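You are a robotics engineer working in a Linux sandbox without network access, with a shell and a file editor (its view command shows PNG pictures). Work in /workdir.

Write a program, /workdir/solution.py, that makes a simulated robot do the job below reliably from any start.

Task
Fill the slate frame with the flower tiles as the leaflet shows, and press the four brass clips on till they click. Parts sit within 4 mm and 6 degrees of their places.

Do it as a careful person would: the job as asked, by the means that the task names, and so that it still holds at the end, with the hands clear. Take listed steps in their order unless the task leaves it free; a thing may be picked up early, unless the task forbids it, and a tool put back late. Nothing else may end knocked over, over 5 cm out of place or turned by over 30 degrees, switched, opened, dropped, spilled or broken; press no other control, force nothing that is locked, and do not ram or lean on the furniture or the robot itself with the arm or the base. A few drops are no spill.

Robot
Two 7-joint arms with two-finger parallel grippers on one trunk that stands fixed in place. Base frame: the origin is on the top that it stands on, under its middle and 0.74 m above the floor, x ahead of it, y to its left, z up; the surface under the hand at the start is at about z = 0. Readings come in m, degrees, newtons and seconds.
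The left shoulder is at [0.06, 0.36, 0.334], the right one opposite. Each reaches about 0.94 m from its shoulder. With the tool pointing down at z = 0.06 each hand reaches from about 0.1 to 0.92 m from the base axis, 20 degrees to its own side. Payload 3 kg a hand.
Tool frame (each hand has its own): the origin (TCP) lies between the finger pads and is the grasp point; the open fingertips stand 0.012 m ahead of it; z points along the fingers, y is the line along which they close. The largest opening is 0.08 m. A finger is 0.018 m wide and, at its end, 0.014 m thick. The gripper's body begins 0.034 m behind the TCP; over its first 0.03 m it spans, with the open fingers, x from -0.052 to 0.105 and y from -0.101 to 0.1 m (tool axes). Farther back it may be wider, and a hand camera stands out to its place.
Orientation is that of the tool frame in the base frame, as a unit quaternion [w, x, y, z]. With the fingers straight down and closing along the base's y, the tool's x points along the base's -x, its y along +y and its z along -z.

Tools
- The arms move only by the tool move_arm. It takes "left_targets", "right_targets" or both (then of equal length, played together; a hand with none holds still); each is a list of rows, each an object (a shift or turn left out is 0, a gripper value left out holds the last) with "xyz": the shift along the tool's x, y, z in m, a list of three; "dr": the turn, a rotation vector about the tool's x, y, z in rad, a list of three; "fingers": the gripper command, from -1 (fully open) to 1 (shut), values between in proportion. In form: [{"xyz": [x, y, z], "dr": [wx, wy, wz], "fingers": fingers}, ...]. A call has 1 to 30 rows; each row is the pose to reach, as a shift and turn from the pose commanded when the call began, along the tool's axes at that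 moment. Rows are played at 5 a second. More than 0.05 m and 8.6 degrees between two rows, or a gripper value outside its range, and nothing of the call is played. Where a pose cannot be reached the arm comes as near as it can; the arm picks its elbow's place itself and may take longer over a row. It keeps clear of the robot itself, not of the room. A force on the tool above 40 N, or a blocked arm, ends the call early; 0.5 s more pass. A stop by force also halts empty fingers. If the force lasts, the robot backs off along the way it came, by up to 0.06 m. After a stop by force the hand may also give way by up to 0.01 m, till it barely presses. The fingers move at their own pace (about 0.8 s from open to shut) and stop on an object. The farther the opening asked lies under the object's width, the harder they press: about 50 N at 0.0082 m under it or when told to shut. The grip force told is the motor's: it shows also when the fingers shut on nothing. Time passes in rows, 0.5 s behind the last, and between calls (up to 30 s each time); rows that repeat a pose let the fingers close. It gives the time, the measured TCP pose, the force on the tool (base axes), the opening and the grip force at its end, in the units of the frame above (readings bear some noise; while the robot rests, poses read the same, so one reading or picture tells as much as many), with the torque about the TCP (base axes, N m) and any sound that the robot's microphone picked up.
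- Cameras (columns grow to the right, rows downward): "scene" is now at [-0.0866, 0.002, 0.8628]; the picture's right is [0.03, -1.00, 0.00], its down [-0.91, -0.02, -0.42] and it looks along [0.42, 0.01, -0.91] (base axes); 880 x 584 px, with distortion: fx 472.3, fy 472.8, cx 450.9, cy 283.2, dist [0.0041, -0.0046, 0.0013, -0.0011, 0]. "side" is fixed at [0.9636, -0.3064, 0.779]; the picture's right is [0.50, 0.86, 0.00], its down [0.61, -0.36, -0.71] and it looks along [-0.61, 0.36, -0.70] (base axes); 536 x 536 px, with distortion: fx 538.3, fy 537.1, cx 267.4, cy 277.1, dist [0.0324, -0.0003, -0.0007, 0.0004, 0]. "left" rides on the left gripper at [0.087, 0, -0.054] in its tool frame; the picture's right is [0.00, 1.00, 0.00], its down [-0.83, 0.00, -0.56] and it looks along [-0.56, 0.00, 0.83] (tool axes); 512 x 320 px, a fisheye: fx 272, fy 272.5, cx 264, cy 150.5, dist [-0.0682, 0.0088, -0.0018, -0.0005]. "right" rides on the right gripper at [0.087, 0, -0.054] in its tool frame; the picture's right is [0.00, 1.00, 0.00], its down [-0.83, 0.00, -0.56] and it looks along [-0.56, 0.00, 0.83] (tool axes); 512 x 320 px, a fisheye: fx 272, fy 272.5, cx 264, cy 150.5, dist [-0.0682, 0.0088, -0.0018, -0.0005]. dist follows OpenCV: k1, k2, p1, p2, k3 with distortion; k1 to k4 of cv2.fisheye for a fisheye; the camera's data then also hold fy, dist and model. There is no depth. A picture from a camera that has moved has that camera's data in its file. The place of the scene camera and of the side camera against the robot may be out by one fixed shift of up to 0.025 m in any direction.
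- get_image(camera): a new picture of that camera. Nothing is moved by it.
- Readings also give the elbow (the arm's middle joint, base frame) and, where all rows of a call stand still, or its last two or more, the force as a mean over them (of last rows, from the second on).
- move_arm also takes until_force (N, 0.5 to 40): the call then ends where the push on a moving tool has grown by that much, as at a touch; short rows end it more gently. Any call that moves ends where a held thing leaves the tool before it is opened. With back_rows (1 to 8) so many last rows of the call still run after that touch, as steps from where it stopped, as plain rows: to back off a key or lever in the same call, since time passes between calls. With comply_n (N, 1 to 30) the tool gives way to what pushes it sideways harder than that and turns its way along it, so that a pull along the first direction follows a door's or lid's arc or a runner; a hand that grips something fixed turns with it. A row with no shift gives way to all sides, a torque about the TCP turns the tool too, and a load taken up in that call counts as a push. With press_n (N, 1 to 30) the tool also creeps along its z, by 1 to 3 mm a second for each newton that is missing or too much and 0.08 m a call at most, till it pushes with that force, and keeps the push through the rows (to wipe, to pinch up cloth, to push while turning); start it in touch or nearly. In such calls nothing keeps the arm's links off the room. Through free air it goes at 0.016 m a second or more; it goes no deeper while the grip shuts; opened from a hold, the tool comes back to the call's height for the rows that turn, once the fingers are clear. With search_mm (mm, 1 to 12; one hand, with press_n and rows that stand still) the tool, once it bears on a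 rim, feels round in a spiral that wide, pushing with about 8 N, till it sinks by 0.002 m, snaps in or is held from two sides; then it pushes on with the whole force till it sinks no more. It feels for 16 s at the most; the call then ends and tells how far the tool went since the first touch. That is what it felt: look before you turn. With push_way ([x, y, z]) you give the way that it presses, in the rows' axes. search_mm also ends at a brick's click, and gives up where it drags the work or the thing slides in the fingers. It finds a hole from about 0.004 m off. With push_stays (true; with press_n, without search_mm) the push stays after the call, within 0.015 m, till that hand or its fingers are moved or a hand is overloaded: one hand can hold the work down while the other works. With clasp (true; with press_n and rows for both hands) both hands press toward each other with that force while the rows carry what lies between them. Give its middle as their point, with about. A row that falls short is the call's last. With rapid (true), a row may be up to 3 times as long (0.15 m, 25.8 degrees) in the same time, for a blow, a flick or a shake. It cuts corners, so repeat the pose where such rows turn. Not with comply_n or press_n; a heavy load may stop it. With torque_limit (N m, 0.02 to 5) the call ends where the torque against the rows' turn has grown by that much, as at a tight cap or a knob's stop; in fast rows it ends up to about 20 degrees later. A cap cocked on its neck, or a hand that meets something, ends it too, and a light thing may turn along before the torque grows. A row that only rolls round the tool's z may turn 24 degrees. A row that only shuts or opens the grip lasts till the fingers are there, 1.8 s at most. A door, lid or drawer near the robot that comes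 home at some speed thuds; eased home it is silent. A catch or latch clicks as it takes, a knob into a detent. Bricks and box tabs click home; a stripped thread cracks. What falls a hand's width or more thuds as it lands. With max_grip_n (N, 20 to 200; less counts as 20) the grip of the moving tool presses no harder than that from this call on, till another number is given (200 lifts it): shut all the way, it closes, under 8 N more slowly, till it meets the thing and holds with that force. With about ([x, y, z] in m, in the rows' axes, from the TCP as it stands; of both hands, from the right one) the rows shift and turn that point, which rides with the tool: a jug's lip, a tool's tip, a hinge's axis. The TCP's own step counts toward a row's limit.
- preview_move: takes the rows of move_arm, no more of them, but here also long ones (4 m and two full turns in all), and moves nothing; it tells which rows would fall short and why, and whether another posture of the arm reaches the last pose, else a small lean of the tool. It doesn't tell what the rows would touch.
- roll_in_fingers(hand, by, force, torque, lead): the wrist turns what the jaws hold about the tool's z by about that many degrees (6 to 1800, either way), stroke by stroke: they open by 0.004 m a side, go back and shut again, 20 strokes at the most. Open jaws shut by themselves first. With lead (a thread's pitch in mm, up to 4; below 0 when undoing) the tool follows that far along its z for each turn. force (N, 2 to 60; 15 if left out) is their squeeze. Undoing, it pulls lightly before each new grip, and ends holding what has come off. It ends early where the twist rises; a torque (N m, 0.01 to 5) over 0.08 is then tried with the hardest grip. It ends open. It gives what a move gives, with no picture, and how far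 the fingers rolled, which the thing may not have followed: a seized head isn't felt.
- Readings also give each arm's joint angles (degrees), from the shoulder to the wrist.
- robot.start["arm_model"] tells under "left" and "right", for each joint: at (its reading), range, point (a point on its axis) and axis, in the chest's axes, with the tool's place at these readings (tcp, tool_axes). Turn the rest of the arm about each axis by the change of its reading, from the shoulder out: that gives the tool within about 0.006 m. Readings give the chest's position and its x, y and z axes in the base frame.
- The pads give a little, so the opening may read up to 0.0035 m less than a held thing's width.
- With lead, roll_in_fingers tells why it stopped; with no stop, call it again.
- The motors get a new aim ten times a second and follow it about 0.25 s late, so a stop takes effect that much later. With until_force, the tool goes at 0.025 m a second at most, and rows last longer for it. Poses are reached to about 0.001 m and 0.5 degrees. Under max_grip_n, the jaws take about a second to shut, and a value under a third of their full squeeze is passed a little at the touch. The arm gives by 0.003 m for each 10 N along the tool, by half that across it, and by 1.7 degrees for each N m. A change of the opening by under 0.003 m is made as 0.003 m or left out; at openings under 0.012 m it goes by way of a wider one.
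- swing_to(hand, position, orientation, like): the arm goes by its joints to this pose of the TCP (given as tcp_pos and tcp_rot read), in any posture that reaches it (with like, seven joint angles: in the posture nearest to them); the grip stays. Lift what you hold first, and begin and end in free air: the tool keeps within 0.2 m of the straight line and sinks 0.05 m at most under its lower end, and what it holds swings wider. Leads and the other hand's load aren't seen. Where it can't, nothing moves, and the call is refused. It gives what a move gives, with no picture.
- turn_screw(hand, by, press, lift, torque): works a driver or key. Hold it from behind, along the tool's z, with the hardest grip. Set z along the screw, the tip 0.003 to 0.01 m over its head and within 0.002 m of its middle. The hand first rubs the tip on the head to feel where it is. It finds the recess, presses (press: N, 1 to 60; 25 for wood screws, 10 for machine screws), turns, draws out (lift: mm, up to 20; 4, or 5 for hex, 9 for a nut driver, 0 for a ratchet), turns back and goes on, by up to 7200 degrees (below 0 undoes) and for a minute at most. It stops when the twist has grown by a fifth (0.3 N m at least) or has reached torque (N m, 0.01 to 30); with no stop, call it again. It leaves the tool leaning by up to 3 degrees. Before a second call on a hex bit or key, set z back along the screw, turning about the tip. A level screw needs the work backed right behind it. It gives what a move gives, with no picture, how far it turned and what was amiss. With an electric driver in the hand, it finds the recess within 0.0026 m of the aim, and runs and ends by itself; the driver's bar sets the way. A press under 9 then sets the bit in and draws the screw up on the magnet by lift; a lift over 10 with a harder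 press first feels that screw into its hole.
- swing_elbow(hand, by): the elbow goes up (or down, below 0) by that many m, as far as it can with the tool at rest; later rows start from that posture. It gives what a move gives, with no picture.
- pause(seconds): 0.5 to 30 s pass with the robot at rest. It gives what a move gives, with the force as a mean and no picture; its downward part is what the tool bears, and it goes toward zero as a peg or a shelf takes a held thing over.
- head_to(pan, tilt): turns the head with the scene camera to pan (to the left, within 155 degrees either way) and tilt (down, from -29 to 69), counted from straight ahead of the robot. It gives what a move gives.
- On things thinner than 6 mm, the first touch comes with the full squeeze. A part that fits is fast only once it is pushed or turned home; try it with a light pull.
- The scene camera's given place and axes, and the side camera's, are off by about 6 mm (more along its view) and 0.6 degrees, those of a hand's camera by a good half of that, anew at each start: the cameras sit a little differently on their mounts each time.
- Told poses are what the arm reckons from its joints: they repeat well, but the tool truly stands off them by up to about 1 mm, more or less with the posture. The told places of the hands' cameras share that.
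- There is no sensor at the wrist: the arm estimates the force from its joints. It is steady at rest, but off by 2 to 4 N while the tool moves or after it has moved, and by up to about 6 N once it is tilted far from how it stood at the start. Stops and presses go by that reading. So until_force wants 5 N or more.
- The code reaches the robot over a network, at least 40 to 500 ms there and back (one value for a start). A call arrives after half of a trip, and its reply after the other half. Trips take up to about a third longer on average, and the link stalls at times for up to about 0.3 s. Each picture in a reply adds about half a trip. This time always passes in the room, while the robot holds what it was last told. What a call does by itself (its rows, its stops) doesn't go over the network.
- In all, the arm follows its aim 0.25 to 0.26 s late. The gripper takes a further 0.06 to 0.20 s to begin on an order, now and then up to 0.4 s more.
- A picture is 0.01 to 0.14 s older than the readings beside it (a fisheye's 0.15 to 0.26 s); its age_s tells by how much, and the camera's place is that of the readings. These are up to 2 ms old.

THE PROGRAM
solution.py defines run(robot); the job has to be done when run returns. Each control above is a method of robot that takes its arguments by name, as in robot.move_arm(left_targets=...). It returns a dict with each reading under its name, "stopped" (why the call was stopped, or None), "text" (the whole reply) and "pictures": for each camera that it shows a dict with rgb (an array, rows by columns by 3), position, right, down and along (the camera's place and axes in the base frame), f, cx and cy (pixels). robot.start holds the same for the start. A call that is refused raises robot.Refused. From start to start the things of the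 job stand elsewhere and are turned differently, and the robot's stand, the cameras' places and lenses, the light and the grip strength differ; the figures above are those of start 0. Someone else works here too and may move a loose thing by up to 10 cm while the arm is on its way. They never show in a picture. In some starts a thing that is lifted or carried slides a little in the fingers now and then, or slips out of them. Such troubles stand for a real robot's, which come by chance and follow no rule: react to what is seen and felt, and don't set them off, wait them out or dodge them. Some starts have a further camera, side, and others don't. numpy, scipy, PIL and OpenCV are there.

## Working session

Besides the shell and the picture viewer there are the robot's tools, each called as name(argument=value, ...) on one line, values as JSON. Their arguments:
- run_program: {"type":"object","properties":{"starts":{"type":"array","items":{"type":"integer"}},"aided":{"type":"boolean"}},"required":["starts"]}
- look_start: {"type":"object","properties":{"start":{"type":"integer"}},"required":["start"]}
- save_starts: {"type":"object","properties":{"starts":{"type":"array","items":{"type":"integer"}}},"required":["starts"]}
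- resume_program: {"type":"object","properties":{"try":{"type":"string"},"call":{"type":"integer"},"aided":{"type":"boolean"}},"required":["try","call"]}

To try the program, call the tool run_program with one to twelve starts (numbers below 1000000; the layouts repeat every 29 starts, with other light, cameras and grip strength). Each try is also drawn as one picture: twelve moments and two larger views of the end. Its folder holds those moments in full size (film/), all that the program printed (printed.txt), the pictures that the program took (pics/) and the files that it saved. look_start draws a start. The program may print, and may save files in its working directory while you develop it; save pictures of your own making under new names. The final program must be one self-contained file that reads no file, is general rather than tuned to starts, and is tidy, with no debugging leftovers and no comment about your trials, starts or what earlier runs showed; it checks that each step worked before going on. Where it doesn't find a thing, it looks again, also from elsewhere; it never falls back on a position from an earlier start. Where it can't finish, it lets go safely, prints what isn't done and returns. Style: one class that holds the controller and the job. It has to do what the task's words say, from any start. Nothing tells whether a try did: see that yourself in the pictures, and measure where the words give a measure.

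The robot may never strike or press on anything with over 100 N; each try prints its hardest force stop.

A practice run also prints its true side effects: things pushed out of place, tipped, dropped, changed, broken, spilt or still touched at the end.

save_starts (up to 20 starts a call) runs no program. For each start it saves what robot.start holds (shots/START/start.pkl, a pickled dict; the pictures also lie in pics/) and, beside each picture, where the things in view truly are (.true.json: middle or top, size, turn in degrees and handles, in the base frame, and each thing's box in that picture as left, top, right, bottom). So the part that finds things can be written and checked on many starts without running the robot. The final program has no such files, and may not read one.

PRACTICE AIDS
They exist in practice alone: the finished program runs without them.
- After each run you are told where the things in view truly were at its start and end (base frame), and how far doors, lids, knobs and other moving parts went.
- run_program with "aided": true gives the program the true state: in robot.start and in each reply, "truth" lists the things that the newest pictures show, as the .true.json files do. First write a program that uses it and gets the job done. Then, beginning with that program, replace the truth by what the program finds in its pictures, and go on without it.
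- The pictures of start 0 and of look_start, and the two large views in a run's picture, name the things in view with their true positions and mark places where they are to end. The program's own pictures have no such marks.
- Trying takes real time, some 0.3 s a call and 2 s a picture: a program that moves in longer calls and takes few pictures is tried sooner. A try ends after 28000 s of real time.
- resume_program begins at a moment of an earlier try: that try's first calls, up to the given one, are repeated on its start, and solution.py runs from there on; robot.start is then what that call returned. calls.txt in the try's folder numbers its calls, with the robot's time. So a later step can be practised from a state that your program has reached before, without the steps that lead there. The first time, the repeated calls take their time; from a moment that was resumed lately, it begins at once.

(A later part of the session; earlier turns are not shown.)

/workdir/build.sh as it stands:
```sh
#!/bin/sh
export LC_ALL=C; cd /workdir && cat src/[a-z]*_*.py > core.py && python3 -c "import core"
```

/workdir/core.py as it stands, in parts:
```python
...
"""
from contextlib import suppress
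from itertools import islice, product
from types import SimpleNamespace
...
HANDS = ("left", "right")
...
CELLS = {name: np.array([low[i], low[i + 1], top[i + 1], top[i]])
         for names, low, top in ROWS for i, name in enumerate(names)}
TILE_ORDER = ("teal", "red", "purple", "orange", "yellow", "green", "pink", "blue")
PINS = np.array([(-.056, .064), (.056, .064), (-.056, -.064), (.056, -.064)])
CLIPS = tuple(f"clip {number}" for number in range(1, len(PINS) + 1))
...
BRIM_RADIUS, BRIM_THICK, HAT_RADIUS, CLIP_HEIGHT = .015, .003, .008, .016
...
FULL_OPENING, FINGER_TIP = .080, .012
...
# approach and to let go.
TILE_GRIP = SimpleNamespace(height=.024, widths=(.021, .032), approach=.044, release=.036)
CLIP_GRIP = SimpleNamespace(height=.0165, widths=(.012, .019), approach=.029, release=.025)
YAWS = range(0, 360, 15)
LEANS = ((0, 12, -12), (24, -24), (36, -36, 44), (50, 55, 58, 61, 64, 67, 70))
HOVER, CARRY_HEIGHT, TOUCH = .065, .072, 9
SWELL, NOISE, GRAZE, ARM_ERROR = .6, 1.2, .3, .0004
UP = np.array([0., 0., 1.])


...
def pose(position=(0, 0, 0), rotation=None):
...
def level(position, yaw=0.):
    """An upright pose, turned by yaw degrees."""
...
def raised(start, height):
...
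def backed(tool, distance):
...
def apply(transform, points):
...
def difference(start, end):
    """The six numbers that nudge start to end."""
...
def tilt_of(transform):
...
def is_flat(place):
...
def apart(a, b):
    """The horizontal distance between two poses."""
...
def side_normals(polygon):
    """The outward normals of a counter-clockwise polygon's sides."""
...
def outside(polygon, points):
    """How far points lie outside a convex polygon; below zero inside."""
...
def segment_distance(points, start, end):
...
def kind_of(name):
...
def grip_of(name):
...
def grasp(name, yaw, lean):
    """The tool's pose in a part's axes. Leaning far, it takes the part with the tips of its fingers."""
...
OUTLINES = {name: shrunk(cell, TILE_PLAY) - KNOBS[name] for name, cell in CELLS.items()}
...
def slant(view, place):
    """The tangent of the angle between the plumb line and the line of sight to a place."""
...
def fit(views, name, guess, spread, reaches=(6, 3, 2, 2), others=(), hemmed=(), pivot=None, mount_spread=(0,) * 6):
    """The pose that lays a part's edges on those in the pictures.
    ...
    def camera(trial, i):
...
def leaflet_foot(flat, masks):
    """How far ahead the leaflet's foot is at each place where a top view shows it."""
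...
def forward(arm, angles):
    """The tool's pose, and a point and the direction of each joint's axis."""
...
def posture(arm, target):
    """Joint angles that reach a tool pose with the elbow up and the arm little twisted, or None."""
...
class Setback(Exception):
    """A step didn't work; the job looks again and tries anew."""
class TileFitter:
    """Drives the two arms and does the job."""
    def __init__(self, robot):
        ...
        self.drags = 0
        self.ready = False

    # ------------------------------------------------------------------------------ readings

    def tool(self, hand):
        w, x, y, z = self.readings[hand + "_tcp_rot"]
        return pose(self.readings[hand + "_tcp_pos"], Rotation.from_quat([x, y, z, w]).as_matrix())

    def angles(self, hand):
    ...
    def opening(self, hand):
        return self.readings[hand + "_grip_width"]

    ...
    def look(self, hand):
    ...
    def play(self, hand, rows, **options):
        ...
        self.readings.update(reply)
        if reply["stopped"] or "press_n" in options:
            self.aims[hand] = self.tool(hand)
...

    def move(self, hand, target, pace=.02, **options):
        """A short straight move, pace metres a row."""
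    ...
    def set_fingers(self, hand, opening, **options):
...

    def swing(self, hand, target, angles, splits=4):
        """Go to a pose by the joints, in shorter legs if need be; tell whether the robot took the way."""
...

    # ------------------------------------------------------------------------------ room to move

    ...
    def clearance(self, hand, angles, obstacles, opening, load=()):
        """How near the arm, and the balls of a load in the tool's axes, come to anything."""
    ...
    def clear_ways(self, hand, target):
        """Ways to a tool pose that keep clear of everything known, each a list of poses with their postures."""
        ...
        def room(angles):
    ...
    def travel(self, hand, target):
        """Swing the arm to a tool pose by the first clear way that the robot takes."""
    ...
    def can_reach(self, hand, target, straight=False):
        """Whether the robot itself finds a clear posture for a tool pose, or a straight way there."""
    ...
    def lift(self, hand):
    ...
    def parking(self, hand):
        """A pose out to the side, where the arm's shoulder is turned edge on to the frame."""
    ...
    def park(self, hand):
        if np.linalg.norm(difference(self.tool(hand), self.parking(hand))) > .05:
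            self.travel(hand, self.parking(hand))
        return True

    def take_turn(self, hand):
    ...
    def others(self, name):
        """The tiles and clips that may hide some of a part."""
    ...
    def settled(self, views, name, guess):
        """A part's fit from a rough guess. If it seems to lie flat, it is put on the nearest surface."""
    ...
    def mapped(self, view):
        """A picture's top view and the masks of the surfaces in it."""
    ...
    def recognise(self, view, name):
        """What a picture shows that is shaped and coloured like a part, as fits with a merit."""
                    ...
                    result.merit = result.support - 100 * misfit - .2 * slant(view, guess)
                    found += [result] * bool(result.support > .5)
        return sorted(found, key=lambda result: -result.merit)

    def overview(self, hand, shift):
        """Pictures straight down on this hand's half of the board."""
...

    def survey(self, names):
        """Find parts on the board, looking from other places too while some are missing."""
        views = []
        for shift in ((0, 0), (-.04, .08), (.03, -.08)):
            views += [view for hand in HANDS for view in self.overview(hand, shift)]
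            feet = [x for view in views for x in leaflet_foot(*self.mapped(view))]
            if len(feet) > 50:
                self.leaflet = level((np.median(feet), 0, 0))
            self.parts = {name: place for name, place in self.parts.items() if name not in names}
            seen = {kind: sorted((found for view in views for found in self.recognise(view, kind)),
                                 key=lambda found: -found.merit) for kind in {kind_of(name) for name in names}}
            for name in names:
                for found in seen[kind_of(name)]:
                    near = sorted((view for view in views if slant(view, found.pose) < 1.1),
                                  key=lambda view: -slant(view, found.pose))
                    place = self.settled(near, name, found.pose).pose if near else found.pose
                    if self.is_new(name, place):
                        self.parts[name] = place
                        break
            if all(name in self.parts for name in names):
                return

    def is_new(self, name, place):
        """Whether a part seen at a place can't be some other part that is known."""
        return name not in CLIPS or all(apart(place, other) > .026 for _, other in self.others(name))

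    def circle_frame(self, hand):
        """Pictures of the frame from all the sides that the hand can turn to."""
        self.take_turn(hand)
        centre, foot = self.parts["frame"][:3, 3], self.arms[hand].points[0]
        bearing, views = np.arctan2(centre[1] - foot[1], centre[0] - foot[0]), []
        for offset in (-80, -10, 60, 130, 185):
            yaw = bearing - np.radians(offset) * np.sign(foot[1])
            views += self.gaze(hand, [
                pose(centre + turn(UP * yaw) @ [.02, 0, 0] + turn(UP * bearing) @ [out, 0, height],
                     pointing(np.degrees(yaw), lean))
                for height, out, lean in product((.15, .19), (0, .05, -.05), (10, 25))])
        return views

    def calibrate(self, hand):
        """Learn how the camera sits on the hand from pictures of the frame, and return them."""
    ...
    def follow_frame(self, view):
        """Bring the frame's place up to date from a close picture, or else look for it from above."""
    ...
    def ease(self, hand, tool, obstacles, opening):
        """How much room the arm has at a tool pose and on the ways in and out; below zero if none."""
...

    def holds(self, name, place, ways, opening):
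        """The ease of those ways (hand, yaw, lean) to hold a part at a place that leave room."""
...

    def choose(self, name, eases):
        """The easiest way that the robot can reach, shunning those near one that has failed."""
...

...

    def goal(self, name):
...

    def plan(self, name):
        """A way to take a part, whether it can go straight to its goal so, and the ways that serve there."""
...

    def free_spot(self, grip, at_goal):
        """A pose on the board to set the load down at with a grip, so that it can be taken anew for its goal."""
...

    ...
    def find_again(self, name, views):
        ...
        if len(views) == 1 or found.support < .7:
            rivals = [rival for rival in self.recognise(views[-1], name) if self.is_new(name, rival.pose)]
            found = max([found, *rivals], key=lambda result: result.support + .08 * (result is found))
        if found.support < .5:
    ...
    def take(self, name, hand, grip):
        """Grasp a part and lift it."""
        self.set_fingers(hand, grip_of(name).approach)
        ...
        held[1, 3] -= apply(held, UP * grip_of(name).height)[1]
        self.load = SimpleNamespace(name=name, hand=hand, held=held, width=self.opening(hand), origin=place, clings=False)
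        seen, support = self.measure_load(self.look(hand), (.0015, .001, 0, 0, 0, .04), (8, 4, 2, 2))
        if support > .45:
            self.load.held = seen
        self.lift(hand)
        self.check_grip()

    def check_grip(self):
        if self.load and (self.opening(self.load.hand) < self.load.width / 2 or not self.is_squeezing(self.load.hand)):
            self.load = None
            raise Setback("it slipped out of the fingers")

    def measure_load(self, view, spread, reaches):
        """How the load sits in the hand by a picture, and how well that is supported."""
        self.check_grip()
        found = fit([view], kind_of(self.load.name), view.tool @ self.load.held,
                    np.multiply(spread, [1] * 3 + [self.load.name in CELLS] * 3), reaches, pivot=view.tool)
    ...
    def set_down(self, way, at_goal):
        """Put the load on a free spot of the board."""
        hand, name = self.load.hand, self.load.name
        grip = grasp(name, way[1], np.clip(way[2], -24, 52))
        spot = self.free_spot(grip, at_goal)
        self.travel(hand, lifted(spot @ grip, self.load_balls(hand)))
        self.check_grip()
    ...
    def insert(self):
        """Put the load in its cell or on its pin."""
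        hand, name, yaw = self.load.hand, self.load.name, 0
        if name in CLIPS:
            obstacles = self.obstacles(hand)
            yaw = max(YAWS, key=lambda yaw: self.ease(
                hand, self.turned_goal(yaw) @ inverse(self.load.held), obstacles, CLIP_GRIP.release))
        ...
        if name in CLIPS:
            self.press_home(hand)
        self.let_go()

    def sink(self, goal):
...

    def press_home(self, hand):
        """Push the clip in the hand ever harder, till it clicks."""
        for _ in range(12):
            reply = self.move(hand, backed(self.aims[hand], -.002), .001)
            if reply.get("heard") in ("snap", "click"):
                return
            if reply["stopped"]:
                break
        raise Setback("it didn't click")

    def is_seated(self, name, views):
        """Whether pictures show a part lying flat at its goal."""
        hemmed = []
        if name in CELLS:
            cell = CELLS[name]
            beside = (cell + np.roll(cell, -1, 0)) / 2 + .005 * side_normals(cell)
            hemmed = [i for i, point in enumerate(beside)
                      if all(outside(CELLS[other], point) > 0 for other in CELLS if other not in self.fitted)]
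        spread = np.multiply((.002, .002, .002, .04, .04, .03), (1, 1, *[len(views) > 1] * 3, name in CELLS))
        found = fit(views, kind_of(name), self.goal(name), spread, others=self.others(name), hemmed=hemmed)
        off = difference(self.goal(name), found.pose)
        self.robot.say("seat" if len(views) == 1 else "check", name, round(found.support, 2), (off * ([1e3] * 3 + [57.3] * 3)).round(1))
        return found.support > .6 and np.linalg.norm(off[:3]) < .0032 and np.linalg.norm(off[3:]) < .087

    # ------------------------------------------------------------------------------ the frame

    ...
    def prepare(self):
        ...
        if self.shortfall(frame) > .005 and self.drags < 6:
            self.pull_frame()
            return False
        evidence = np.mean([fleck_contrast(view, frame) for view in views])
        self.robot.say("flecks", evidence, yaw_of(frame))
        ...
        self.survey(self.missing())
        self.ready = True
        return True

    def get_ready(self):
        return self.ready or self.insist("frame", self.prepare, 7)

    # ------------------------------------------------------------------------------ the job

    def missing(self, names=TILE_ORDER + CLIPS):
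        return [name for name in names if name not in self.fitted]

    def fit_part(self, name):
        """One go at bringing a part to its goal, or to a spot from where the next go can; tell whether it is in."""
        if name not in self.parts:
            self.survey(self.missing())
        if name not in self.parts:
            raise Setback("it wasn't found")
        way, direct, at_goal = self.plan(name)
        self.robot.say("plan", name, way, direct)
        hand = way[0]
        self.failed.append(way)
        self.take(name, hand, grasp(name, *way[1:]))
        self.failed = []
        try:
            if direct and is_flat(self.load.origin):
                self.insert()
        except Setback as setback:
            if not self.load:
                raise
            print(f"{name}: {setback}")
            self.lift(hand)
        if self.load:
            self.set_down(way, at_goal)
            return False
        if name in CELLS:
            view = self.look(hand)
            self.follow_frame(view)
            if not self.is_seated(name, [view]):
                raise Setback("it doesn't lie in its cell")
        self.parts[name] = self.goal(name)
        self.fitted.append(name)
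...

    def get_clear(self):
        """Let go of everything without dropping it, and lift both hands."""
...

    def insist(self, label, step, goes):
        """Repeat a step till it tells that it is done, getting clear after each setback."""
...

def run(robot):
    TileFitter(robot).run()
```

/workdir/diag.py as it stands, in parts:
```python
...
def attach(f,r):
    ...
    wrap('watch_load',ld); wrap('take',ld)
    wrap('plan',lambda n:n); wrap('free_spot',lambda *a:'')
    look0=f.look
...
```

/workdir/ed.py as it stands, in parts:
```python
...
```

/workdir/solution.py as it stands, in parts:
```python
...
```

```bash
cd /workdir && cat > s4.py <<'E'
from lib import *
rows=[]
for run in ('026_start8','026_start21','026_start24'):
    L=readlog(run); st=L[0]['out']; f=TileFitter(type('R',(),dict(start=st)))
    prev=dict(st)
    for i,l in enumerate(L[1:],1):
        if l['call']=='swing_to':
            h=l['args']['hand']; a=np.array(prev[h+'_joint angles']); like=np.array(l['args']['like'])
            P=np.array([forward(f.arms[h],np.radians(a+(like-a)*t))[0][:3,3] for t in np.linspace(0,1,15)])
            dev=np.linalg.norm(P[7]-(P[0]+P[-1])/2); ln=np.linalg.norm(np.diff(P,axis=0),axis=1).sum()
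            if L[i-1]['call'] in('swing_to','move_arm') and L[i-1]['n']==l['n']-1 and not l['out']['stopped'] and dev<.2:
                rows.append((run[4:],l['n'],np.abs(like-a).max(),ln,dev,l['out']['time_s']-prev['time_s'],P[0,2],P[-1,2],L[i-1]['call'][:4]))
        if 'st' in l: prev=l['st']
    del L
R=np.array([r[2:6] for r in rows]); pred=np.maximum(R[:,0]/44,R[:,1]/.25)+1.0; res=R[:,3]-pred
print(len(R),np.percentile(res,[5,25,50,75,95]))
for i in np.argsort(-res)[:14]: print([round(float(x),2) if not isinstance(x,str) else x for x in rows[i]],round(res[i],1))
E
python3 s4.py
```

```text
321 [-0.25 -0.1   0.03  0.2   0.4 ]
['start8', 1233.0, 6.41, 0.06, 0.0, 2.1, 0.1, 0.16, 'move'] 0.9
['start24', 293.0, 107.7, 0.27, 0.05, 4.3, 0.09, 0.12, 'move'] 0.9
['start21', 470.0, 6.39, 0.06, 0.0, 1.9, 0.11, 0.17, 'move'] 0.7
['start21', 400.0, 59.84, 0.29, 0.03, 3.0, 0.11, 0.11, 'move'] 0.6
['start21', 85.0, 122.12, 0.79, 0.2, 4.8, 0.26, 0.3, 'move'] 0.6
['start21', 392.0, 87.62, 0.39, 0.04, 3.6, 0.12, 0.09, 'swin'] 0.6
['start24', 1160.0, 3.89, 0.02, 0.0, 1.7, 0.11, 0.09, 'swin'] 0.6
['start21', 368.0, 204.73, 0.2, 0.01, 6.2, 0.1, 0.12, 'move'] 0.5
['start21', 35.0, 4.2, 0.02, 0.0, 1.6, 0.26, 0.29, 'move'] 0.5
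['start8', 896.0, 107.63, 0.68, 0.16, 4.2, 0.26, 0.3, 'move'] 0.5
['start21', 332.0, 61.75, 0.3, 0.02, 2.9, 0.13, 0.1, 'swin'] 0.5
['start21', 227.0, 36.74, 0.21, 0.01, 2.3, 0.12, 0.1, 'swin'] 0.5
['start24', 1323.0, 27.39, 0.24, 0.02, 2.4, 0.12, 0.1, 'swin'] 0.5
['start24', 1159.0, 25.09, 0.24, 0.02, 2.4, 0.11, 0.11, 'move'] 0.5
```

```bash
cd /workdir && cp -r src src_026 && python3 - <<'E'
from ed import *
sub('a_head','widths=(.021, .032)','widths=(.016, .032)')
sub('a_head','from contextlib import suppress\n','from collections import Counter\nfrom contextlib import suppress\n')
sub('a_head','HOVER, CARRY_HEIGHT, TOUCH = .065, .072, 9\n','''HOVER, CARRY_HEIGHT, TOUCH = .065, .072, 9
# So many goes at a part before the next ones get their turn, and so many at any step in all.
GOES_IN_A_ROW, GOES_IN_ALL = 7, 21
''')
sub('d_control','''        self.ready = False

''','''        self.goes = Counter()
        self.ready = self.in_doubt = False

''')
sub('d_control','''        if reply["stopped"] or "press_n" in options:''','''        if self.load and reply.get("heard") in ("snap", "click"):
            self.load.clicked = True
        if reply["stopped"] or "press_n" in options:''')
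between('d_control','    def swing(self','    # ------------------------------------------------------------------------------ room to move','''    def swing_leg(self, hand, target, angles):
        """Go to a pose by the joints; tell whether the robot took the way."""
        x, y, z, w = Rotation.from_matrix(target[:3, :3]).as_quat()
        try:
            self.readings.update(self.robot.swing_to(hand=hand, position=list(target[:3, 3]),
                                                     orientation=[w, x, y, z], like=list(np.degrees(angles))))
        except self.robot.Refused:
            return False
        return True

    def swing(self, hand, target, angles, splits=5):
        """Like swing_leg, in legs so straight that the robot doesn't choose a way of its own."""
        middle = (self.angles(hand) + angles) / 2
        halfway = forward(self.arms[hand], middle)[0]
        bulge = np.linalg.norm((halfway - (self.tool(hand) + target) / 2)[:3, 3])
        if bulge > .13 or not self.swing_leg(hand, target, angles):
            if np.abs(angles - middle).max() > .12:
                return (splits > 0 and self.swing(hand, halfway, middle, splits - 1)
                        and self.swing(hand, target, angles, splits - 1))
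            if not self.can_reach(hand, target, straight=True):
                return False
            self.move(hand, target)
        self.aims[hand] = target
        if np.linalg.norm(self.tool(hand)[:3, 3] - target[:3, 3]) > .004:
            self.aims[hand] = self.tool(hand)
            self.check_grip()
            raise Setback("the arm was stopped on its way")
        return True

''')
# looking
sub('e_look','''                    found += [result] * bool(result.support > .5)''','''                    result.eye = view.camera[:3, 3]
                    found += [result] * bool(result.support > .5 and self.is_new(name, result))''')
between('e_look','    def survey(self','    def circle_frame','''    def survey(self, names):
        """Find parts on the board, looking from other places too while some are missing."""
        views = []
        for shift in ((0, 0), (-.04, .08), (.03, -.08)):
            views += [view for hand in HANDS for view in self.overview(hand, shift)]
            feet = [x for view in views for x in leaflet_foot(*self.mapped(view))]
            if len(feet) > 50:
                self.leaflet = level((np.median(feet), 0, 0))
            self.parts = {name: place for name, place in self.parts.items() if name not in names}
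            seen = {kind: sorted((found for view in views for found in self.recognise(view, kind)),
                                 key=lambda found: -found.merit) for kind in {kind_of(name) for name in names}}
            for name in names:
                for found in seen[kind_of(name)]:
                    near = sorted((view for view in views if slant(view, found.pose) < 1.1),
                                  key=lambda view: -slant(view, found.pose))
                    if near and self.is_new(name, found):
                        found.pose = self.settled(near, name, found.pose).pose
                    if self.is_new(name, found):
                        self.parts[name] = found.pose
                        break
            if all(name in self.parts for name in names):
                break
        self.pair_clips()

    def is_new(self, name, found):
        """Whether the line of sight to a sighting misses all the other tiles and clips that are known."""
        beyond = 2 * found.pose[:3, 3] - found.eye
        return name == "frame" or all(
            segment_distance(apply(place, np.outer((0, grip_of(other).height), UP)), found.eye, beyond).min() > .017
            for other, place in self.others(name))

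    def pair_clips(self):
        """Name the loose clips after the free pins, the nearest pairs first."""
        names = self.missing(CLIPS) if "frame" in self.parts else []
        loose = {name: self.parts.pop(name) for name in names if name in self.parts}
        for name, old in sorted(product(names, loose), key=lambda pair: apart(self.goal(pair[0]), loose[pair[1]])):
            if name not in self.parts and old in loose:
                self.parts[name] = loose.pop(old)

''')
# planning
between('f_job','    def holds(self','    def choose(self','''    def holds(self, name, place, ways, opening, without=()):
        """The ease of those ways (hand, yaw, lean) to hold a part at a place that leave room."""
        obstacles = {hand: self.surroundings(hand, name, *without) for hand in HANDS}
        eases = {way: self.ease(way[0], place @ grasp(name, *way[1:]), obstacles[way[0]], opening) for way in ways}
        return {way: ease for way, ease in eases.items() if ease > .002}

''')
between('f_job','    def plan(self','    def free_spot','''    def goal_ways(self, name):
        """The ease of the ways to hold a part at its goal."""
        ways, opening = list(product(HANDS, YAWS, [0])), grip_of(name).release
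        eases = self.holds(name, self.goal(name), ways, opening)
        if eases:
            return eases
        if not self.holds(name, self.goal(name), ways, opening, without=self.missing()):
            self.extra_room += max(0., -self.shortfall(self.parts["frame"])) + .01
            self.ready = False
        raise Setback("no hand has room at the frame")

    def plan(self, name, at_goal):
        """A way to take a part: if possible one that also serves at its goal."""
        place = self.parts[name]
        way = is_flat(place) and len(self.failed) < 3 and self.choose(name, self.direct_ways(name, place, at_goal))
        eases = {}
        for leans in LEANS * (not way):
            eases.update(self.holds(name, place, product(HANDS, YAWS, leans), grip_of(name).approach))
            if leans is LEANS[-1] or max(eases.values(), default=0) > .008 and len(self.failed) < 4:
                way = self.choose(name, eases)
                if way:
                    break
        if not way:
            del self.parts[name]
            raise Setback("no hand has room to take it")
        return way

''')
sub('f_job','''            rivals = [rival for rival in self.recognise(views[-1], name) if self.is_new(name, rival.pose)]
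            found = max([found, *rivals], key=lambda result: result.support + .08 * (result is found))''','''            found = max([found, *self.recognise(views[-1], name)],
                        key=lambda result: result.support + .08 * (result is found))''')
sub('f_job','"""Grasp a part and lift it."""','"""Grasp a part."""')
sub('f_job','''        self.load = SimpleNamespace(name=name, hand=hand, held=held, width=self.opening(hand), origin=place, clings=False)''','''        self.load = SimpleNamespace(name=name, hand=hand, held=held, width=self.opening(hand), origin=place,
                                    clings=False, clicked=False)''')
sub('f_job','''            self.load.held = seen
        self.lift(hand)
        self.check_grip()

''','''            self.load.held = seen

    def is_fast(self):
        """Whether the load holds on to the frame against a light pull."""
        hand, start = self.load.hand, self.tool(self.load.hand)
        if outside(OUTLINES["frame"], (inverse(self.parts["frame"]) @ start)[:3, 3]) > 0:
            return False
        self.move(hand, raised(start, .0035), .001)
        rise = self.tool(hand)[2, 3] - start[2, 3]
        self.move(hand, start, .002)
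        return rise < .0015

''')
sub('f_job','''        """Put the load on a free spot of the board."""
        hand, name = self.load.hand, self.load.name
''','''        """Put the load on a free spot of the board."""
        hand, name = self.load.hand, self.load.name
        self.lift(hand)
        self.check_grip()
''')
sub('f_job','''        hand, name, yaw = self.load.hand, self.load.name, 0
''','''        hand, name, yaw = self.load.hand, self.load.name, 0
        self.lift(hand)
        self.check_grip()
''')
sub('f_job','''            self.press_home(hand)
        self.let_go()
''','''            self.press_home(hand)
''')
between('f_job','    def press_home(self','    # ------------------------------------------------------------------------------ the frame','''    def press_home(self, hand):
        """Push the clip in the hand ever harder, till it clicks."""
        for _ in range(12):
            if self.load.clicked or self.move(hand, backed(self.aims[hand], -.002), .001)["stopped"]:
                break
        self.check_grip()
        if not (self.load.clicked or self.is_fast()):
            raise Setback("it didn't click")

    def is_seated(self, name, views, play=.0032):
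        """Whether pictures show a tile lying flat in its cell; if they show it well, its place is noted."""
        cell = CELLS[name]
        beside = (cell + np.roll(cell, -1, 0)) / 2 + .005 * side_normals(cell)
        hemmed = [i for i, point in enumerate(beside)
                  if all(outside(CELLS[other], point) > 0 for other in self.missing(TILE_ORDER))]
        spread = np.multiply((.002, .002, .002, .04, .04, .03), (1, 1, *[len(views) > 1] * 3, 1))
        found = fit(views, name, self.goal(name), spread, others=self.others(name), hemmed=hemmed)
        off = difference(self.goal(name), found.pose)
        self.robot.say("seat" if len(views) == 1 else "check", name, round(found.support, 2), (off * ([1e3] * 3 + [57.3] * 3)).round(1))
        if found.support > .6:
            self.parts[name] = found.pose
        return found.support > .6 and np.hypot(*off[:2]) < play and off[2] < .0028 and np.linalg.norm(off[3:]) < .087

''')
sub('f_job','''            self.pull_frame()
            return False
''','''            return self.pull_frame()
''')
between('f_job','''        self.ready = True
        return True
''','    def get_clear(self','''        self.ready = True

    # ------------------------------------------------------------------------------ the job

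    def missing(self, names=TILE_ORDER + CLIPS):
        return [name for name in names if name not in self.fitted]

    def note_fitted(self, name):
        self.parts[name] = self.goal(name)
        self.fitted += self.missing([name])

    def fit_part(self, name):
        """One go at bringing a part to its goal, or to a spot from where the next go can."""
        if name not in self.parts:
            self.survey(self.missing())
        if name not in self.parts:
            self.goes[name] += 2
            raise Setback("it wasn't found")
        at_goal = self.goal_ways(name)
        way = hand, yaw, lean = self.plan(name, at_goal)
        self.robot.say("plan", name, way)
        self.failed.append(way)
        self.take(name, hand, grasp(name, yaw, lean))
        self.failed = []
        if not self.is_fast():
            serves = way in at_goal or name in CLIPS and lean == 0 and any(hand == other[0] for other in at_goal)
            if not (serves and is_flat(self.load.origin)):
                return self.set_down(way, at_goal)
            try:
                self.insert()
            except Setback as setback:
                if not self.load:
                    raise
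                self.note_setback(name, setback)
                return self.set_down(way, at_goal)
        self.finish(name, hand)

    def finish(self, name, hand):
        """Let go of a part in the frame, and check that it is in its place."""
        if name in CLIPS and apart(self.tool(hand), self.goal(name)) < .008:
            self.fitted.append(name)
        self.let_go()
        if name in CELLS:
            view = self.look(hand)
            self.follow_frame(view)
        if not (self.is_seated(name, [view]) if name in CELLS else name in self.fitted):
            raise Setback("it isn't in its place")
        self.note_fitted(name)
        self.in_doubt = name in CELLS and not self.missing(TILE_ORDER)

    def inspect(self):
        """Look at the frame from all round, and see which tiles are in their cells."""
        hand = HANDS[int(self.parts["frame"][1, 3] < 0)]
        self.set_fingers(hand, FULL_OPENING)
        views = self.circle_frame(hand)
        if not views:
            raise Setback("the frame can't be looked at")
        self.follow_frame(views[-1])
        pins = [pin for pin, clip in zip(PINS, CLIPS) if clip in self.fitted]
        inside = [name for name in TILE_ORDER if name in self.parts and apart(self.parts[name], self.goal(name)) < .01]
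        for name in inside:
            if any(outside(CELLS[name], pin) < BRIM_RADIUS for pin in pins):
                continue
            believed = self.parts[name]
            if self.is_seated(name, views, .0045 if len(inside) == len(CELLS) else .0032):
                self.note_fitted(name)
                continue
            print(f"{name}: it isn't in its place")
            self.fitted = [other for other in self.fitted if other != name]
            if self.parts[name] is believed:
                del self.parts[name]
        self.in_doubt = False

''')
between('f_job','    def insist(self','def run(robot)','''    def note_setback(self, label, setback):
        print(f"{label}: {setback}")
        self.in_doubt = True

    def attempt(self, label, step, *arguments):
        """Have a go at a step, and get clear if it fails."""
        self.goes[label] += 1
        try:
            step(*arguments)
        except Setback as setback:
            self.note_setback(label, setback)
            self.get_clear()

    def next_step(self):
        """What to do next, as a label, a method and its arguments; None at the end."""
        if not self.ready:
            return "frame", self.prepare
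        if self.in_doubt and self.fitted and self.goes["inspection"] < 2 * GOES_IN_ALL:
            return "inspection", self.inspect
        name = min(self.missing(TILE_ORDER) or self.missing(), default=None,
                   key=lambda name: self.goes[name] // GOES_IN_A_ROW)
        return name and (name, self.fit_part, name)

    def run(self):
        for hand in HANDS:
            self.move(hand, raised(self.tool(hand), max(0, .34 - self.tool(hand)[2, 3])), .04)
        while (step := self.next_step()) and self.goes[step[0]] < GOES_IN_ALL * (1 + (step[0] == "inspection")):
            self.attempt(*step)
        for hand in 2 * HANDS:
            self.attempt(f"{hand} arm", self.park, hand)
        print("Not done: " + ", ".join(self.missing()) if self.missing() else "All tiles and clips are fitted.")


''')
sub('d_control','''            self.travel(hand, self.parking(hand))
        return True
''','''            self.travel(hand, self.parking(hand))
''')
E
./build.sh; python3 -c "import core"; grep -n "failed" core.py
```

```text
706:        self.failed = []
1083:        """The easiest way that the robot can reach, shunning those near one that has failed."""
1085:            failures = sum(.5 + (abs((way[1] - yaw + 180) % 360 - 180) < 25) for hand, yaw, _ in self.failed if hand == way[0])
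1122:        way = is_flat(place) and len(self.failed) < 3 and self.choose(name, self.direct_ways(name, place, at_goal))
1126:            if leans is LEANS[-1] or max(eases.values(), default=0) > .008 and len(self.failed) < 4:
1427:        self.failed.append(way)
1429:        self.failed = []
```

```bash
cd /workdir && python3 - <<'E'
from ed import *
sub('a_head','from collections import Counter\n','from collections import Counter, defaultdict\n')
sub('d_control','self.failed = []','self.failed = defaultdict(list)')
sub('f_job','''            failures = sum(.5 + (abs((way[1] - yaw + 180) % 360 - 180) < 25) for hand, yaw, _ in self.failed if hand == way[0])''','''            failures = sum(.5 + (abs((way[1] - yaw + 180) % 360 - 180) < 25)
                           for hand, yaw, _ in self.failed[name] if hand == way[0])''')
sub('f_job','''        place = self.parts[name]
        way = is_flat(place) and len(self.failed) < 3 and''','''        place, failures = self.parts[name], len(self.failed[name])
        way = is_flat(place) and failures < 3 and''')
sub('f_job','.008 and len(self.failed) < 4','.008 and failures < 4')
sub('f_job','''        self.failed.append(way)
        self.take(name, hand, grasp(name, yaw, lean))
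        self.failed = []
''','''        self.failed[name].append(way)
        self.take(name, hand, grasp(name, yaw, lean))
        self.failed[name].clear()
''')
sub('f_job','self.goes["inspection"] < 2 * GOES_IN_ALL','self.goes["inspection"] < GOES_IN_ALL')
sub('f_job','GOES_IN_ALL * (1 + (step[0] == "inspection"))','GOES_IN_ALL')
sub('f_job','''        except Setback as setback:
            self.note_setback(label, setback)
            self.get_clear()''','''        except (Setback, self.robot.Refused, np.linalg.LinAlgError) as setback:
            self.note_setback(label, setback)
            self.get_clear()''')
s=open('diag.py').read().replace("wrap('plan',lambda n:n)","wrap('plan',lambda n,a:n)"); open('diag.py','w').write(s)
E
./build.sh; python3 -m pyflakes core.py 2>&1 | head; cat final.sh; sed -n 1,60p replay.py | head -40
```

```text
python3.13: No module named pyflakes
#!/bin/sh
cd /workdir && ./build.sh && grep -v 'self.robot.say' core.py > solution.py && python3 -c "import solution" && wc -l solution.py
"""replays a recorded run through the current core, as long as the calls match"""
from lib import *
import core
class Stop(Exception): pass
class Mock:
    class Refused(Exception): pass
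    def __init__(s,L,until=10**9): s.L=L; s.i=0; s.n=0; s.start=L[0]['out']; s.until=until; s.truth=s.start.get('truth'); s.tag=''
    def say(s,*a): pass
    def __getattr__(s,name):
        def f(**k):
            if s.i+1<len(s.L) and s.L[s.i+1]['n']!=s.n+1: s.n+=1; raise s.Refused()
            s.i+=1; s.n+=1
            if s.i>=len(s.L) or s.L[s.i]['n']>s.until or s.L[s.i]['call']!=name: raise Stop
            return s.L[s.i]['out']
        return f
def state(run,until):
    L=readlog(run); f=TileFitter(Mock(L,until))
    try: f.run()
    except Stop: pass
    return f,L
```

```bash
cd /workdir && ./final.sh
```

```text
1526 solution.py
```

run_program(starts=[40,41])

```text
start 40: the program ran to its end; ended at 869 s after 535 calls; force stops 1, the hardest at 40 N; side effects: none; picture: runs/027_start40/film.png
truly, at the start (base frame, m): slate frame middle [0.32, -0.07, 0.028], turned -90.0 degrees; green flower tile middle [0.227, -0.394, 0.028], turned -79.0 degrees; yellow flower tile middle [0.369, 0.125, 0.026], turned -125.0 degrees; blue flower tile middle [0.434, -0.269, 0.028], turned -179.0 degrees; pink flower tile middle [0.2, 0.24, 0.024], turned -127.0 degrees; red flower tile middle [0.261, -0.278, 0.026], turned -110.0 degrees; teal flower tile middle [0.378, 0.322, 0.028], turned -73.0 degrees; orange flower tile middle [0.192, 0.127, 0.022], turned 107.0 degrees; purple flower tile middle [0.41, -0.443, 0.028], turned 43.0 degrees; brass clip middle [0.45, 0.13, 0.02], turned 138.0 degrees; brass clip middle [0.512, -0.129, 0.02], turned -5.0 degrees; brass clip middle [0.52, 0.064, 0.02], turned 177.0 degrees; brass clip middle [0.454, 0.077, 0.02], turned -110.0 degrees; tile panel leaflet middle [0.652, -0.07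, 0.133], turned -90.0 degrees; panel ware board middle [0.375, -0.07, 0.006], turned -90.0 degrees; ink pad middle [0.888, -0.17, 0.147], turned 0.0 degrees
truly, at the end (base frame, m): slate frame middle [0.32, -0.07, 0.028], turned -90.0 degrees; green flower tile middle [0.296, 0.011, 0.044], turned -90.0 degrees; yellow flower tile middle [0.296, -0.043, 0.042], turned -90.0 degrees; blue flower tile middle [0.295, -0.097, 0.044], turned -90.0 degrees; pink flower tile middle [0.295, -0.149, 0.042], turned -90.0 degrees; red flower tile middle [0.344, 0.01, 0.042], turned -90.0 degrees; teal flower tile middle [0.344, -0.043, 0.044], turned -90.0 degrees; orange flower tile middle [0.344, -0.099, 0.042], turned -90.0 degrees; purple flower tile middle [0.347, -0.151, 0.044], turned -90.0 degrees; brass clip middle [0.256, -0.014, 0.045], turned 77.0 degrees; brass clip middle [0.384, -0.126, 0.045], turned -165.0 degrees; brass clip middle [0.256, -0.126, 0.045], turned -10.0 degrees; brass clip middle [0.384, -0.014, 0.045], turned -5.0 degrees
red: it slipped out of the fingers
green: no clear way was found
green: no clear way was found
green: no clear way was found
green: no clear way was found
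All tiles and clips are fitted.

start 41: the program ran to its end; ended at 817 s after 493 calls; force stops 0; side effects: none; picture: runs/027_start41/film.png
truly, at the start (base frame, m): slate frame middle [0.32, -0.12, 0.028], turned -90.0 degrees; green flower tile middle [0.242, -0.446, 0.028], turned 51.0 degrees; yellow flower tile middle [0.49, 0.07, 0.026], turned -153.0 degrees; blue flower tile middle [0.468, -0.305, 0.028], turned -22.0 degrees; pink flower tile middle [0.258, 0.232, 0.026], turned -135.0 degrees; red flower tile middle [0.168, -0.148, 0.014], turned 163.0 degrees; teal flower tile middle [0.456, 0.222, 0.028], turned 47.0 degrees; orange flower tile middle [0.177, 0.028, 0.021], turned -52.0 degrees; purple flower tile middle [0.39, -0.467, 0.028], turned 52.0 degrees; brass clip middle [0.409, 0.074, 0.02], turned 2.0 degrees; brass clip middle [0.37, -0.338, 0.02], turned -164.0 degrees; brass clip middle [0.325, 0.092, 0.02], turned -78.0 degrees; brass clip middle [0.495, -0.205, 0.02], turned 132.0 degrees; tile panel leaflet middle [0.656, -0.083, 0.133], turned -89.0 degrees; panel ware board middle [0.375, -0.12, 0.006], turned -90.0 degrees; rubber stamp middle [0.848, -0.31, 0.179], turned -90.0 degrees
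truly, at the end (base frame, m): slate frame middle [0.32, -0.12, 0.028], turned -90.0 degrees; green flower tile middle [0.297, -0.039, 0.044], turned -90.0 degrees; yellow flower tile middle [0.297, -0.095, 0.042], turned -90.0 degrees; blue flower tile middle [0.295, -0.15, 0.044], turned -90.0 degrees; pink flower tile middle [0.295, -0.201, 0.042], turned -90.0 degrees; red flower tile middle [0.344, -0.039, 0.042], turned -90.0 degrees; teal flower tile middle [0.345, -0.094, 0.044], turned -90.0 degrees; orange flower tile middle [0.344, -0.149, 0.042], turned -90.0 degrees; purple flower tile middle [0.347, -0.202, 0.044], turned -90.0 degrees; brass clip middle [0.384, -0.064, 0.045], turned 152.0 degrees; brass clip middle [0.256, -0.176, 0.045], turned -29.0 degrees; brass clip middle [0.256, -0.064, 0.045], turned -137.0 degrees; brass clip middle [0.384, -0.176, 0.045], turned -76.0 degrees
green: it lies otherwise than was thought
green: it lies otherwise than was thought
All tiles and clips are fitted.
```

```bash
cd /workdir && cp solution.py final_027.py; ls runs/027_start40; head -c 1500 runs/027_start40/calls.txt; echo; grep -n -i "limit\|stop" runs/027_start40/calls.txt | head -8 | cut -c1-250
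```

```text
calls.txt
film
film.png
pics
printed.txt
solution.py
1 1.0 s move_arm
2 1.8 s move_arm
3 4.6 s swing_to
4 7.3 s swing_to
5 9.1 s move_arm
6 10.6 s swing_to
7 10.7 s get_image
8 12.6 s swing_to
9 12.7 s get_image
10 15.8 s swing_to
11 18.8 s swing_to
12 20.8 s move_arm
13 23.4 s swing_to
14 25.9 s swing_to
15 26.0 s get_image
16 27.8 s swing_to
17 27.9 s get_image
18 33.6 s swing_to
19 36.8 s swing_to
20 39.0 s swing_to
21 41.2 s swing_to
22 43.9 s swing_to
23 46.0 s swing_to
24 46.1 s get_image
25 49.1 s swing_to
26 49.1 s get_image
27 51.3 s swing_to
28 51.4 s get_image
29 53.8 s swing_to
30 53.9 s get_image
31 56.5 s swing_to
32 56.6 s get_image
33 59.0 s swing_to
34 61.1 s swing_to
35 63.2 s swing_to
36 65.1 s swing_to
37 68.5 s swing_to
38 71.7 s swing_to
39 71.8 s get_image
40 73.9 s swing_to
41 74.0 s get_image
42 76.1 s swing_to
43 76.2 s get_image
44 78.7 s swing_to
45 78.8 s get_image
46 81.4 s swing_to
47 81.5 s get_image
48 85.2 s swing_to
49 88.4 s swing_to
50 89.6 s move_arm
51 92.2 s swing_to
52 94.7 s swing_to
53 94.8 s get_image
54 96.8 s swing_to
55 96.9 s get_image
56 100.1 s swing_to
57 103.1 s swing_to
58 104.3 s move_arm
59 106.9 s swing_to
60 109.3 s swing_to
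61 109.4 s get_image
62 111.4 s swing_to
63 111.5 s get_image
64 114.8 s preview_move
65 116.3 s move_arm
66 121.2 s swing_to
67 121.3 s get_image
68 123.5 s move_arm
69 123.6 s get_image
70 125.7 s move_arm
71 127.3 s move_arm
72 127.4 s get_image
73 129.7 s move_arm
74 132.8 s swing_to
75 132.9 s get_image
76 135.0 s move_arm
77 135.1 s get_image
78
```

View /workdir/runs/027_start40/film.png

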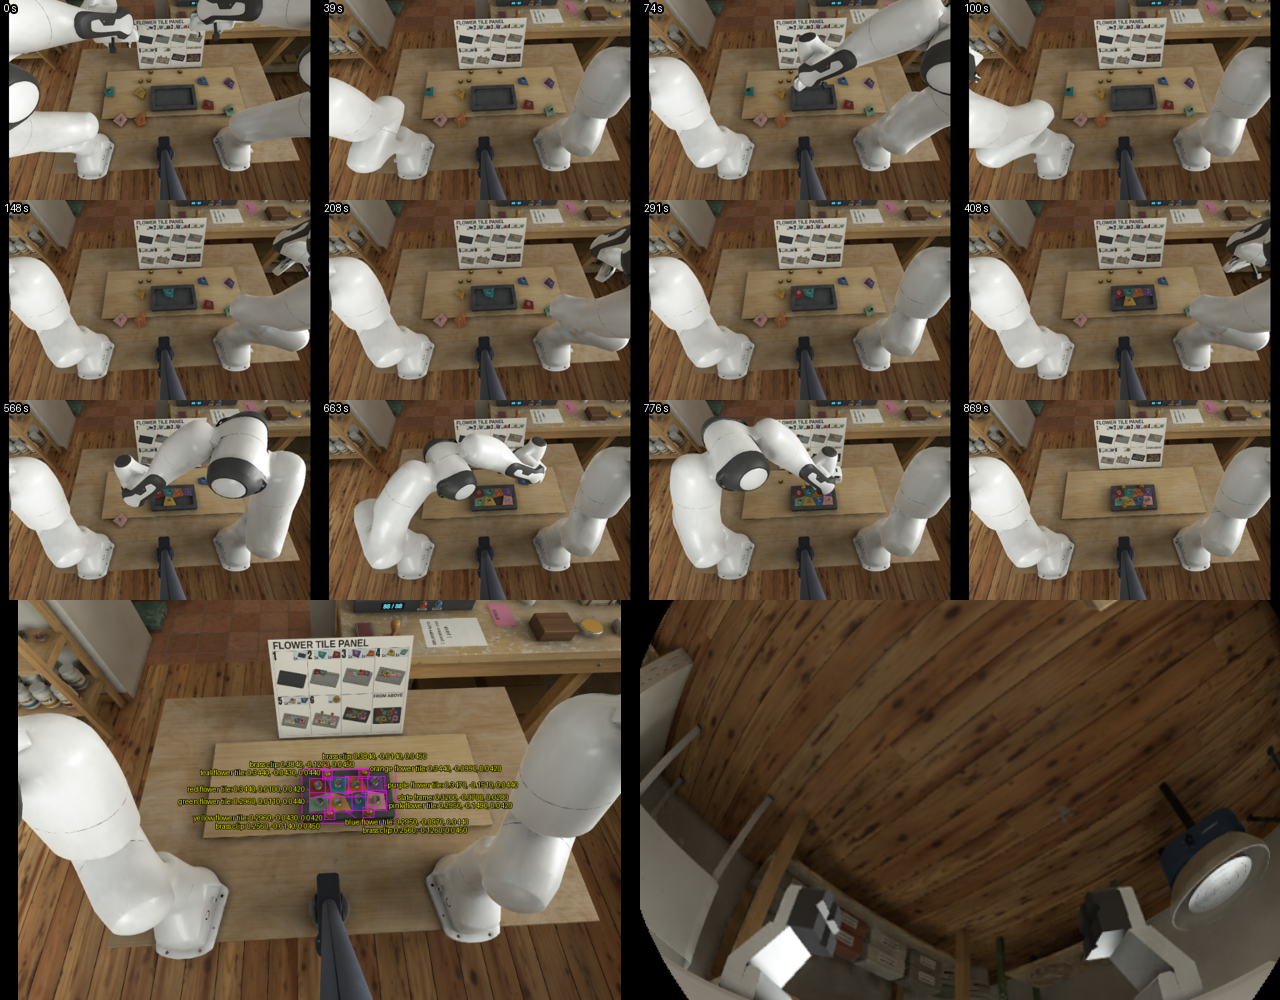

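```bash
cd /workdir && cat > s5.py <<'E'
from w5 import *
s=int(sys.argv[1]); name=sys.argv[2]
f=layout(s)
for n in TILE_ORDER[:TILE_ORDER.index(name)]: f.note_fitted(n)
def put(h,T):
    q=posture(f.arms[h],T); x,y,z,w=Rotation.from_matrix(T[:3,:3]).as_quat()
    f.readings.update({h+'_joint angles':np.degrees(q),h+'_tcp_pos':T[:3,3],h+'_tcp_rot':[w,x,y,z],h+'_grip_width':.044}); f.aims[h]=T
for h in HANDS: put(h,f.parking(h))
f.can_reach=lambda *a,**k:True
print(f.parts[name][:3,3],tilt_of(f.parts[name]))
g=f.goal_ways(name)
for k in range(6):
    way=f.plan(name,g); h=way[0]; T=backed(f.parts[name]@grasp(name,*way[1:]),HOVER); q=posture(f.arms[h],T)
    t=time.time(); W=list(islice(f.clear_ways(h,T),12))
    print(way,'q',np.degrees(q).round(),'room %.1f'%(1e3*f.clearance(h,q,f.obstacles(h),.044)),[len(w) for w in W],'%.1fs'%(time.time()-t))
    f.failed[name].append(way)
E
python3 s5.py 11 green; sed -n '/^2[5-9][0-9] /p;/^3[0-3][0-9] /p' runs/027_start40/calls.txt | awk '{printf "%s:%d%s ",$1,$2,substr($4,1,1)}'
```

```text
[ 0.22 -0.39  0.01] 0.0
('left', 270, -24) q [  63.   63.   13.   57.   13.   65. -105.] room 37.2 [] 3.0s
('left', 270, -24) q [  63.   63.   13.   57.   13.   65. -105.] room 37.2 [] 3.0s
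('left', 270, -24) q [  63.   63.   13.   57.   13.   65. -105.] room 37.2 [] 3.0s
('left', 270, -24) q [  63.   63.   13.   57.   13.   65. -105.] room 37.2 [] 3.0s
('right', 75, 50) q [ -7.  11.  -1. 154.  -3.  66.  -1.] room 48.5 [1, 2, 2, 3, 2, 2, 3, 2, 2, 3, 2, 2] 0.6s
('right', 45, 50) q [-25.  10.   2. 155.   9.  65.   3.] room 50.8 [1, 2, 2, 3, 2, 2, 3, 2, 2, 3, 2, 2] 0.6s
250:424g 251:426s 252:427g 253:429s 254:429g 255:431s 256:431g 257:434s 258:434g 259:439s 260:442s 261:442p 262:444m 263:448m 264:451s 265:455s 266:455g 267:457s 268:457g 269:459s 270:459g 271:462s 272:462g 273:464s 274:464g 275:469s 276:472s 277:474s 278:474p 279:475m 280:479m 281:483s 282:486s 283:486g 284:488s 285:488g 286:490s 287:490g 288:493s 289:493g 290:496s 291:496g 292:501s 293:504s 294:504p 295:505m 296:510m 297:513s 298:517s 299:517g 300:519s 301:519g 302:521s 303:521g 304:523s 305:524g 306:526s 307:526g 308:530p 309:531m 310:537s 311:537g 312:539m 313:539g 314:541m 315:543m 316:543g 317:545m 318:546p 319:548s 320:550s 321:552m 322:555m 323:556m 324:558m 325:560m 326:560p 327:562m 328:565s 329:565g 330:568m 331:568g 332:570m 333:572m 334:572g 335:574m 336:576s 337:577s 338:577g 339:579m 
```

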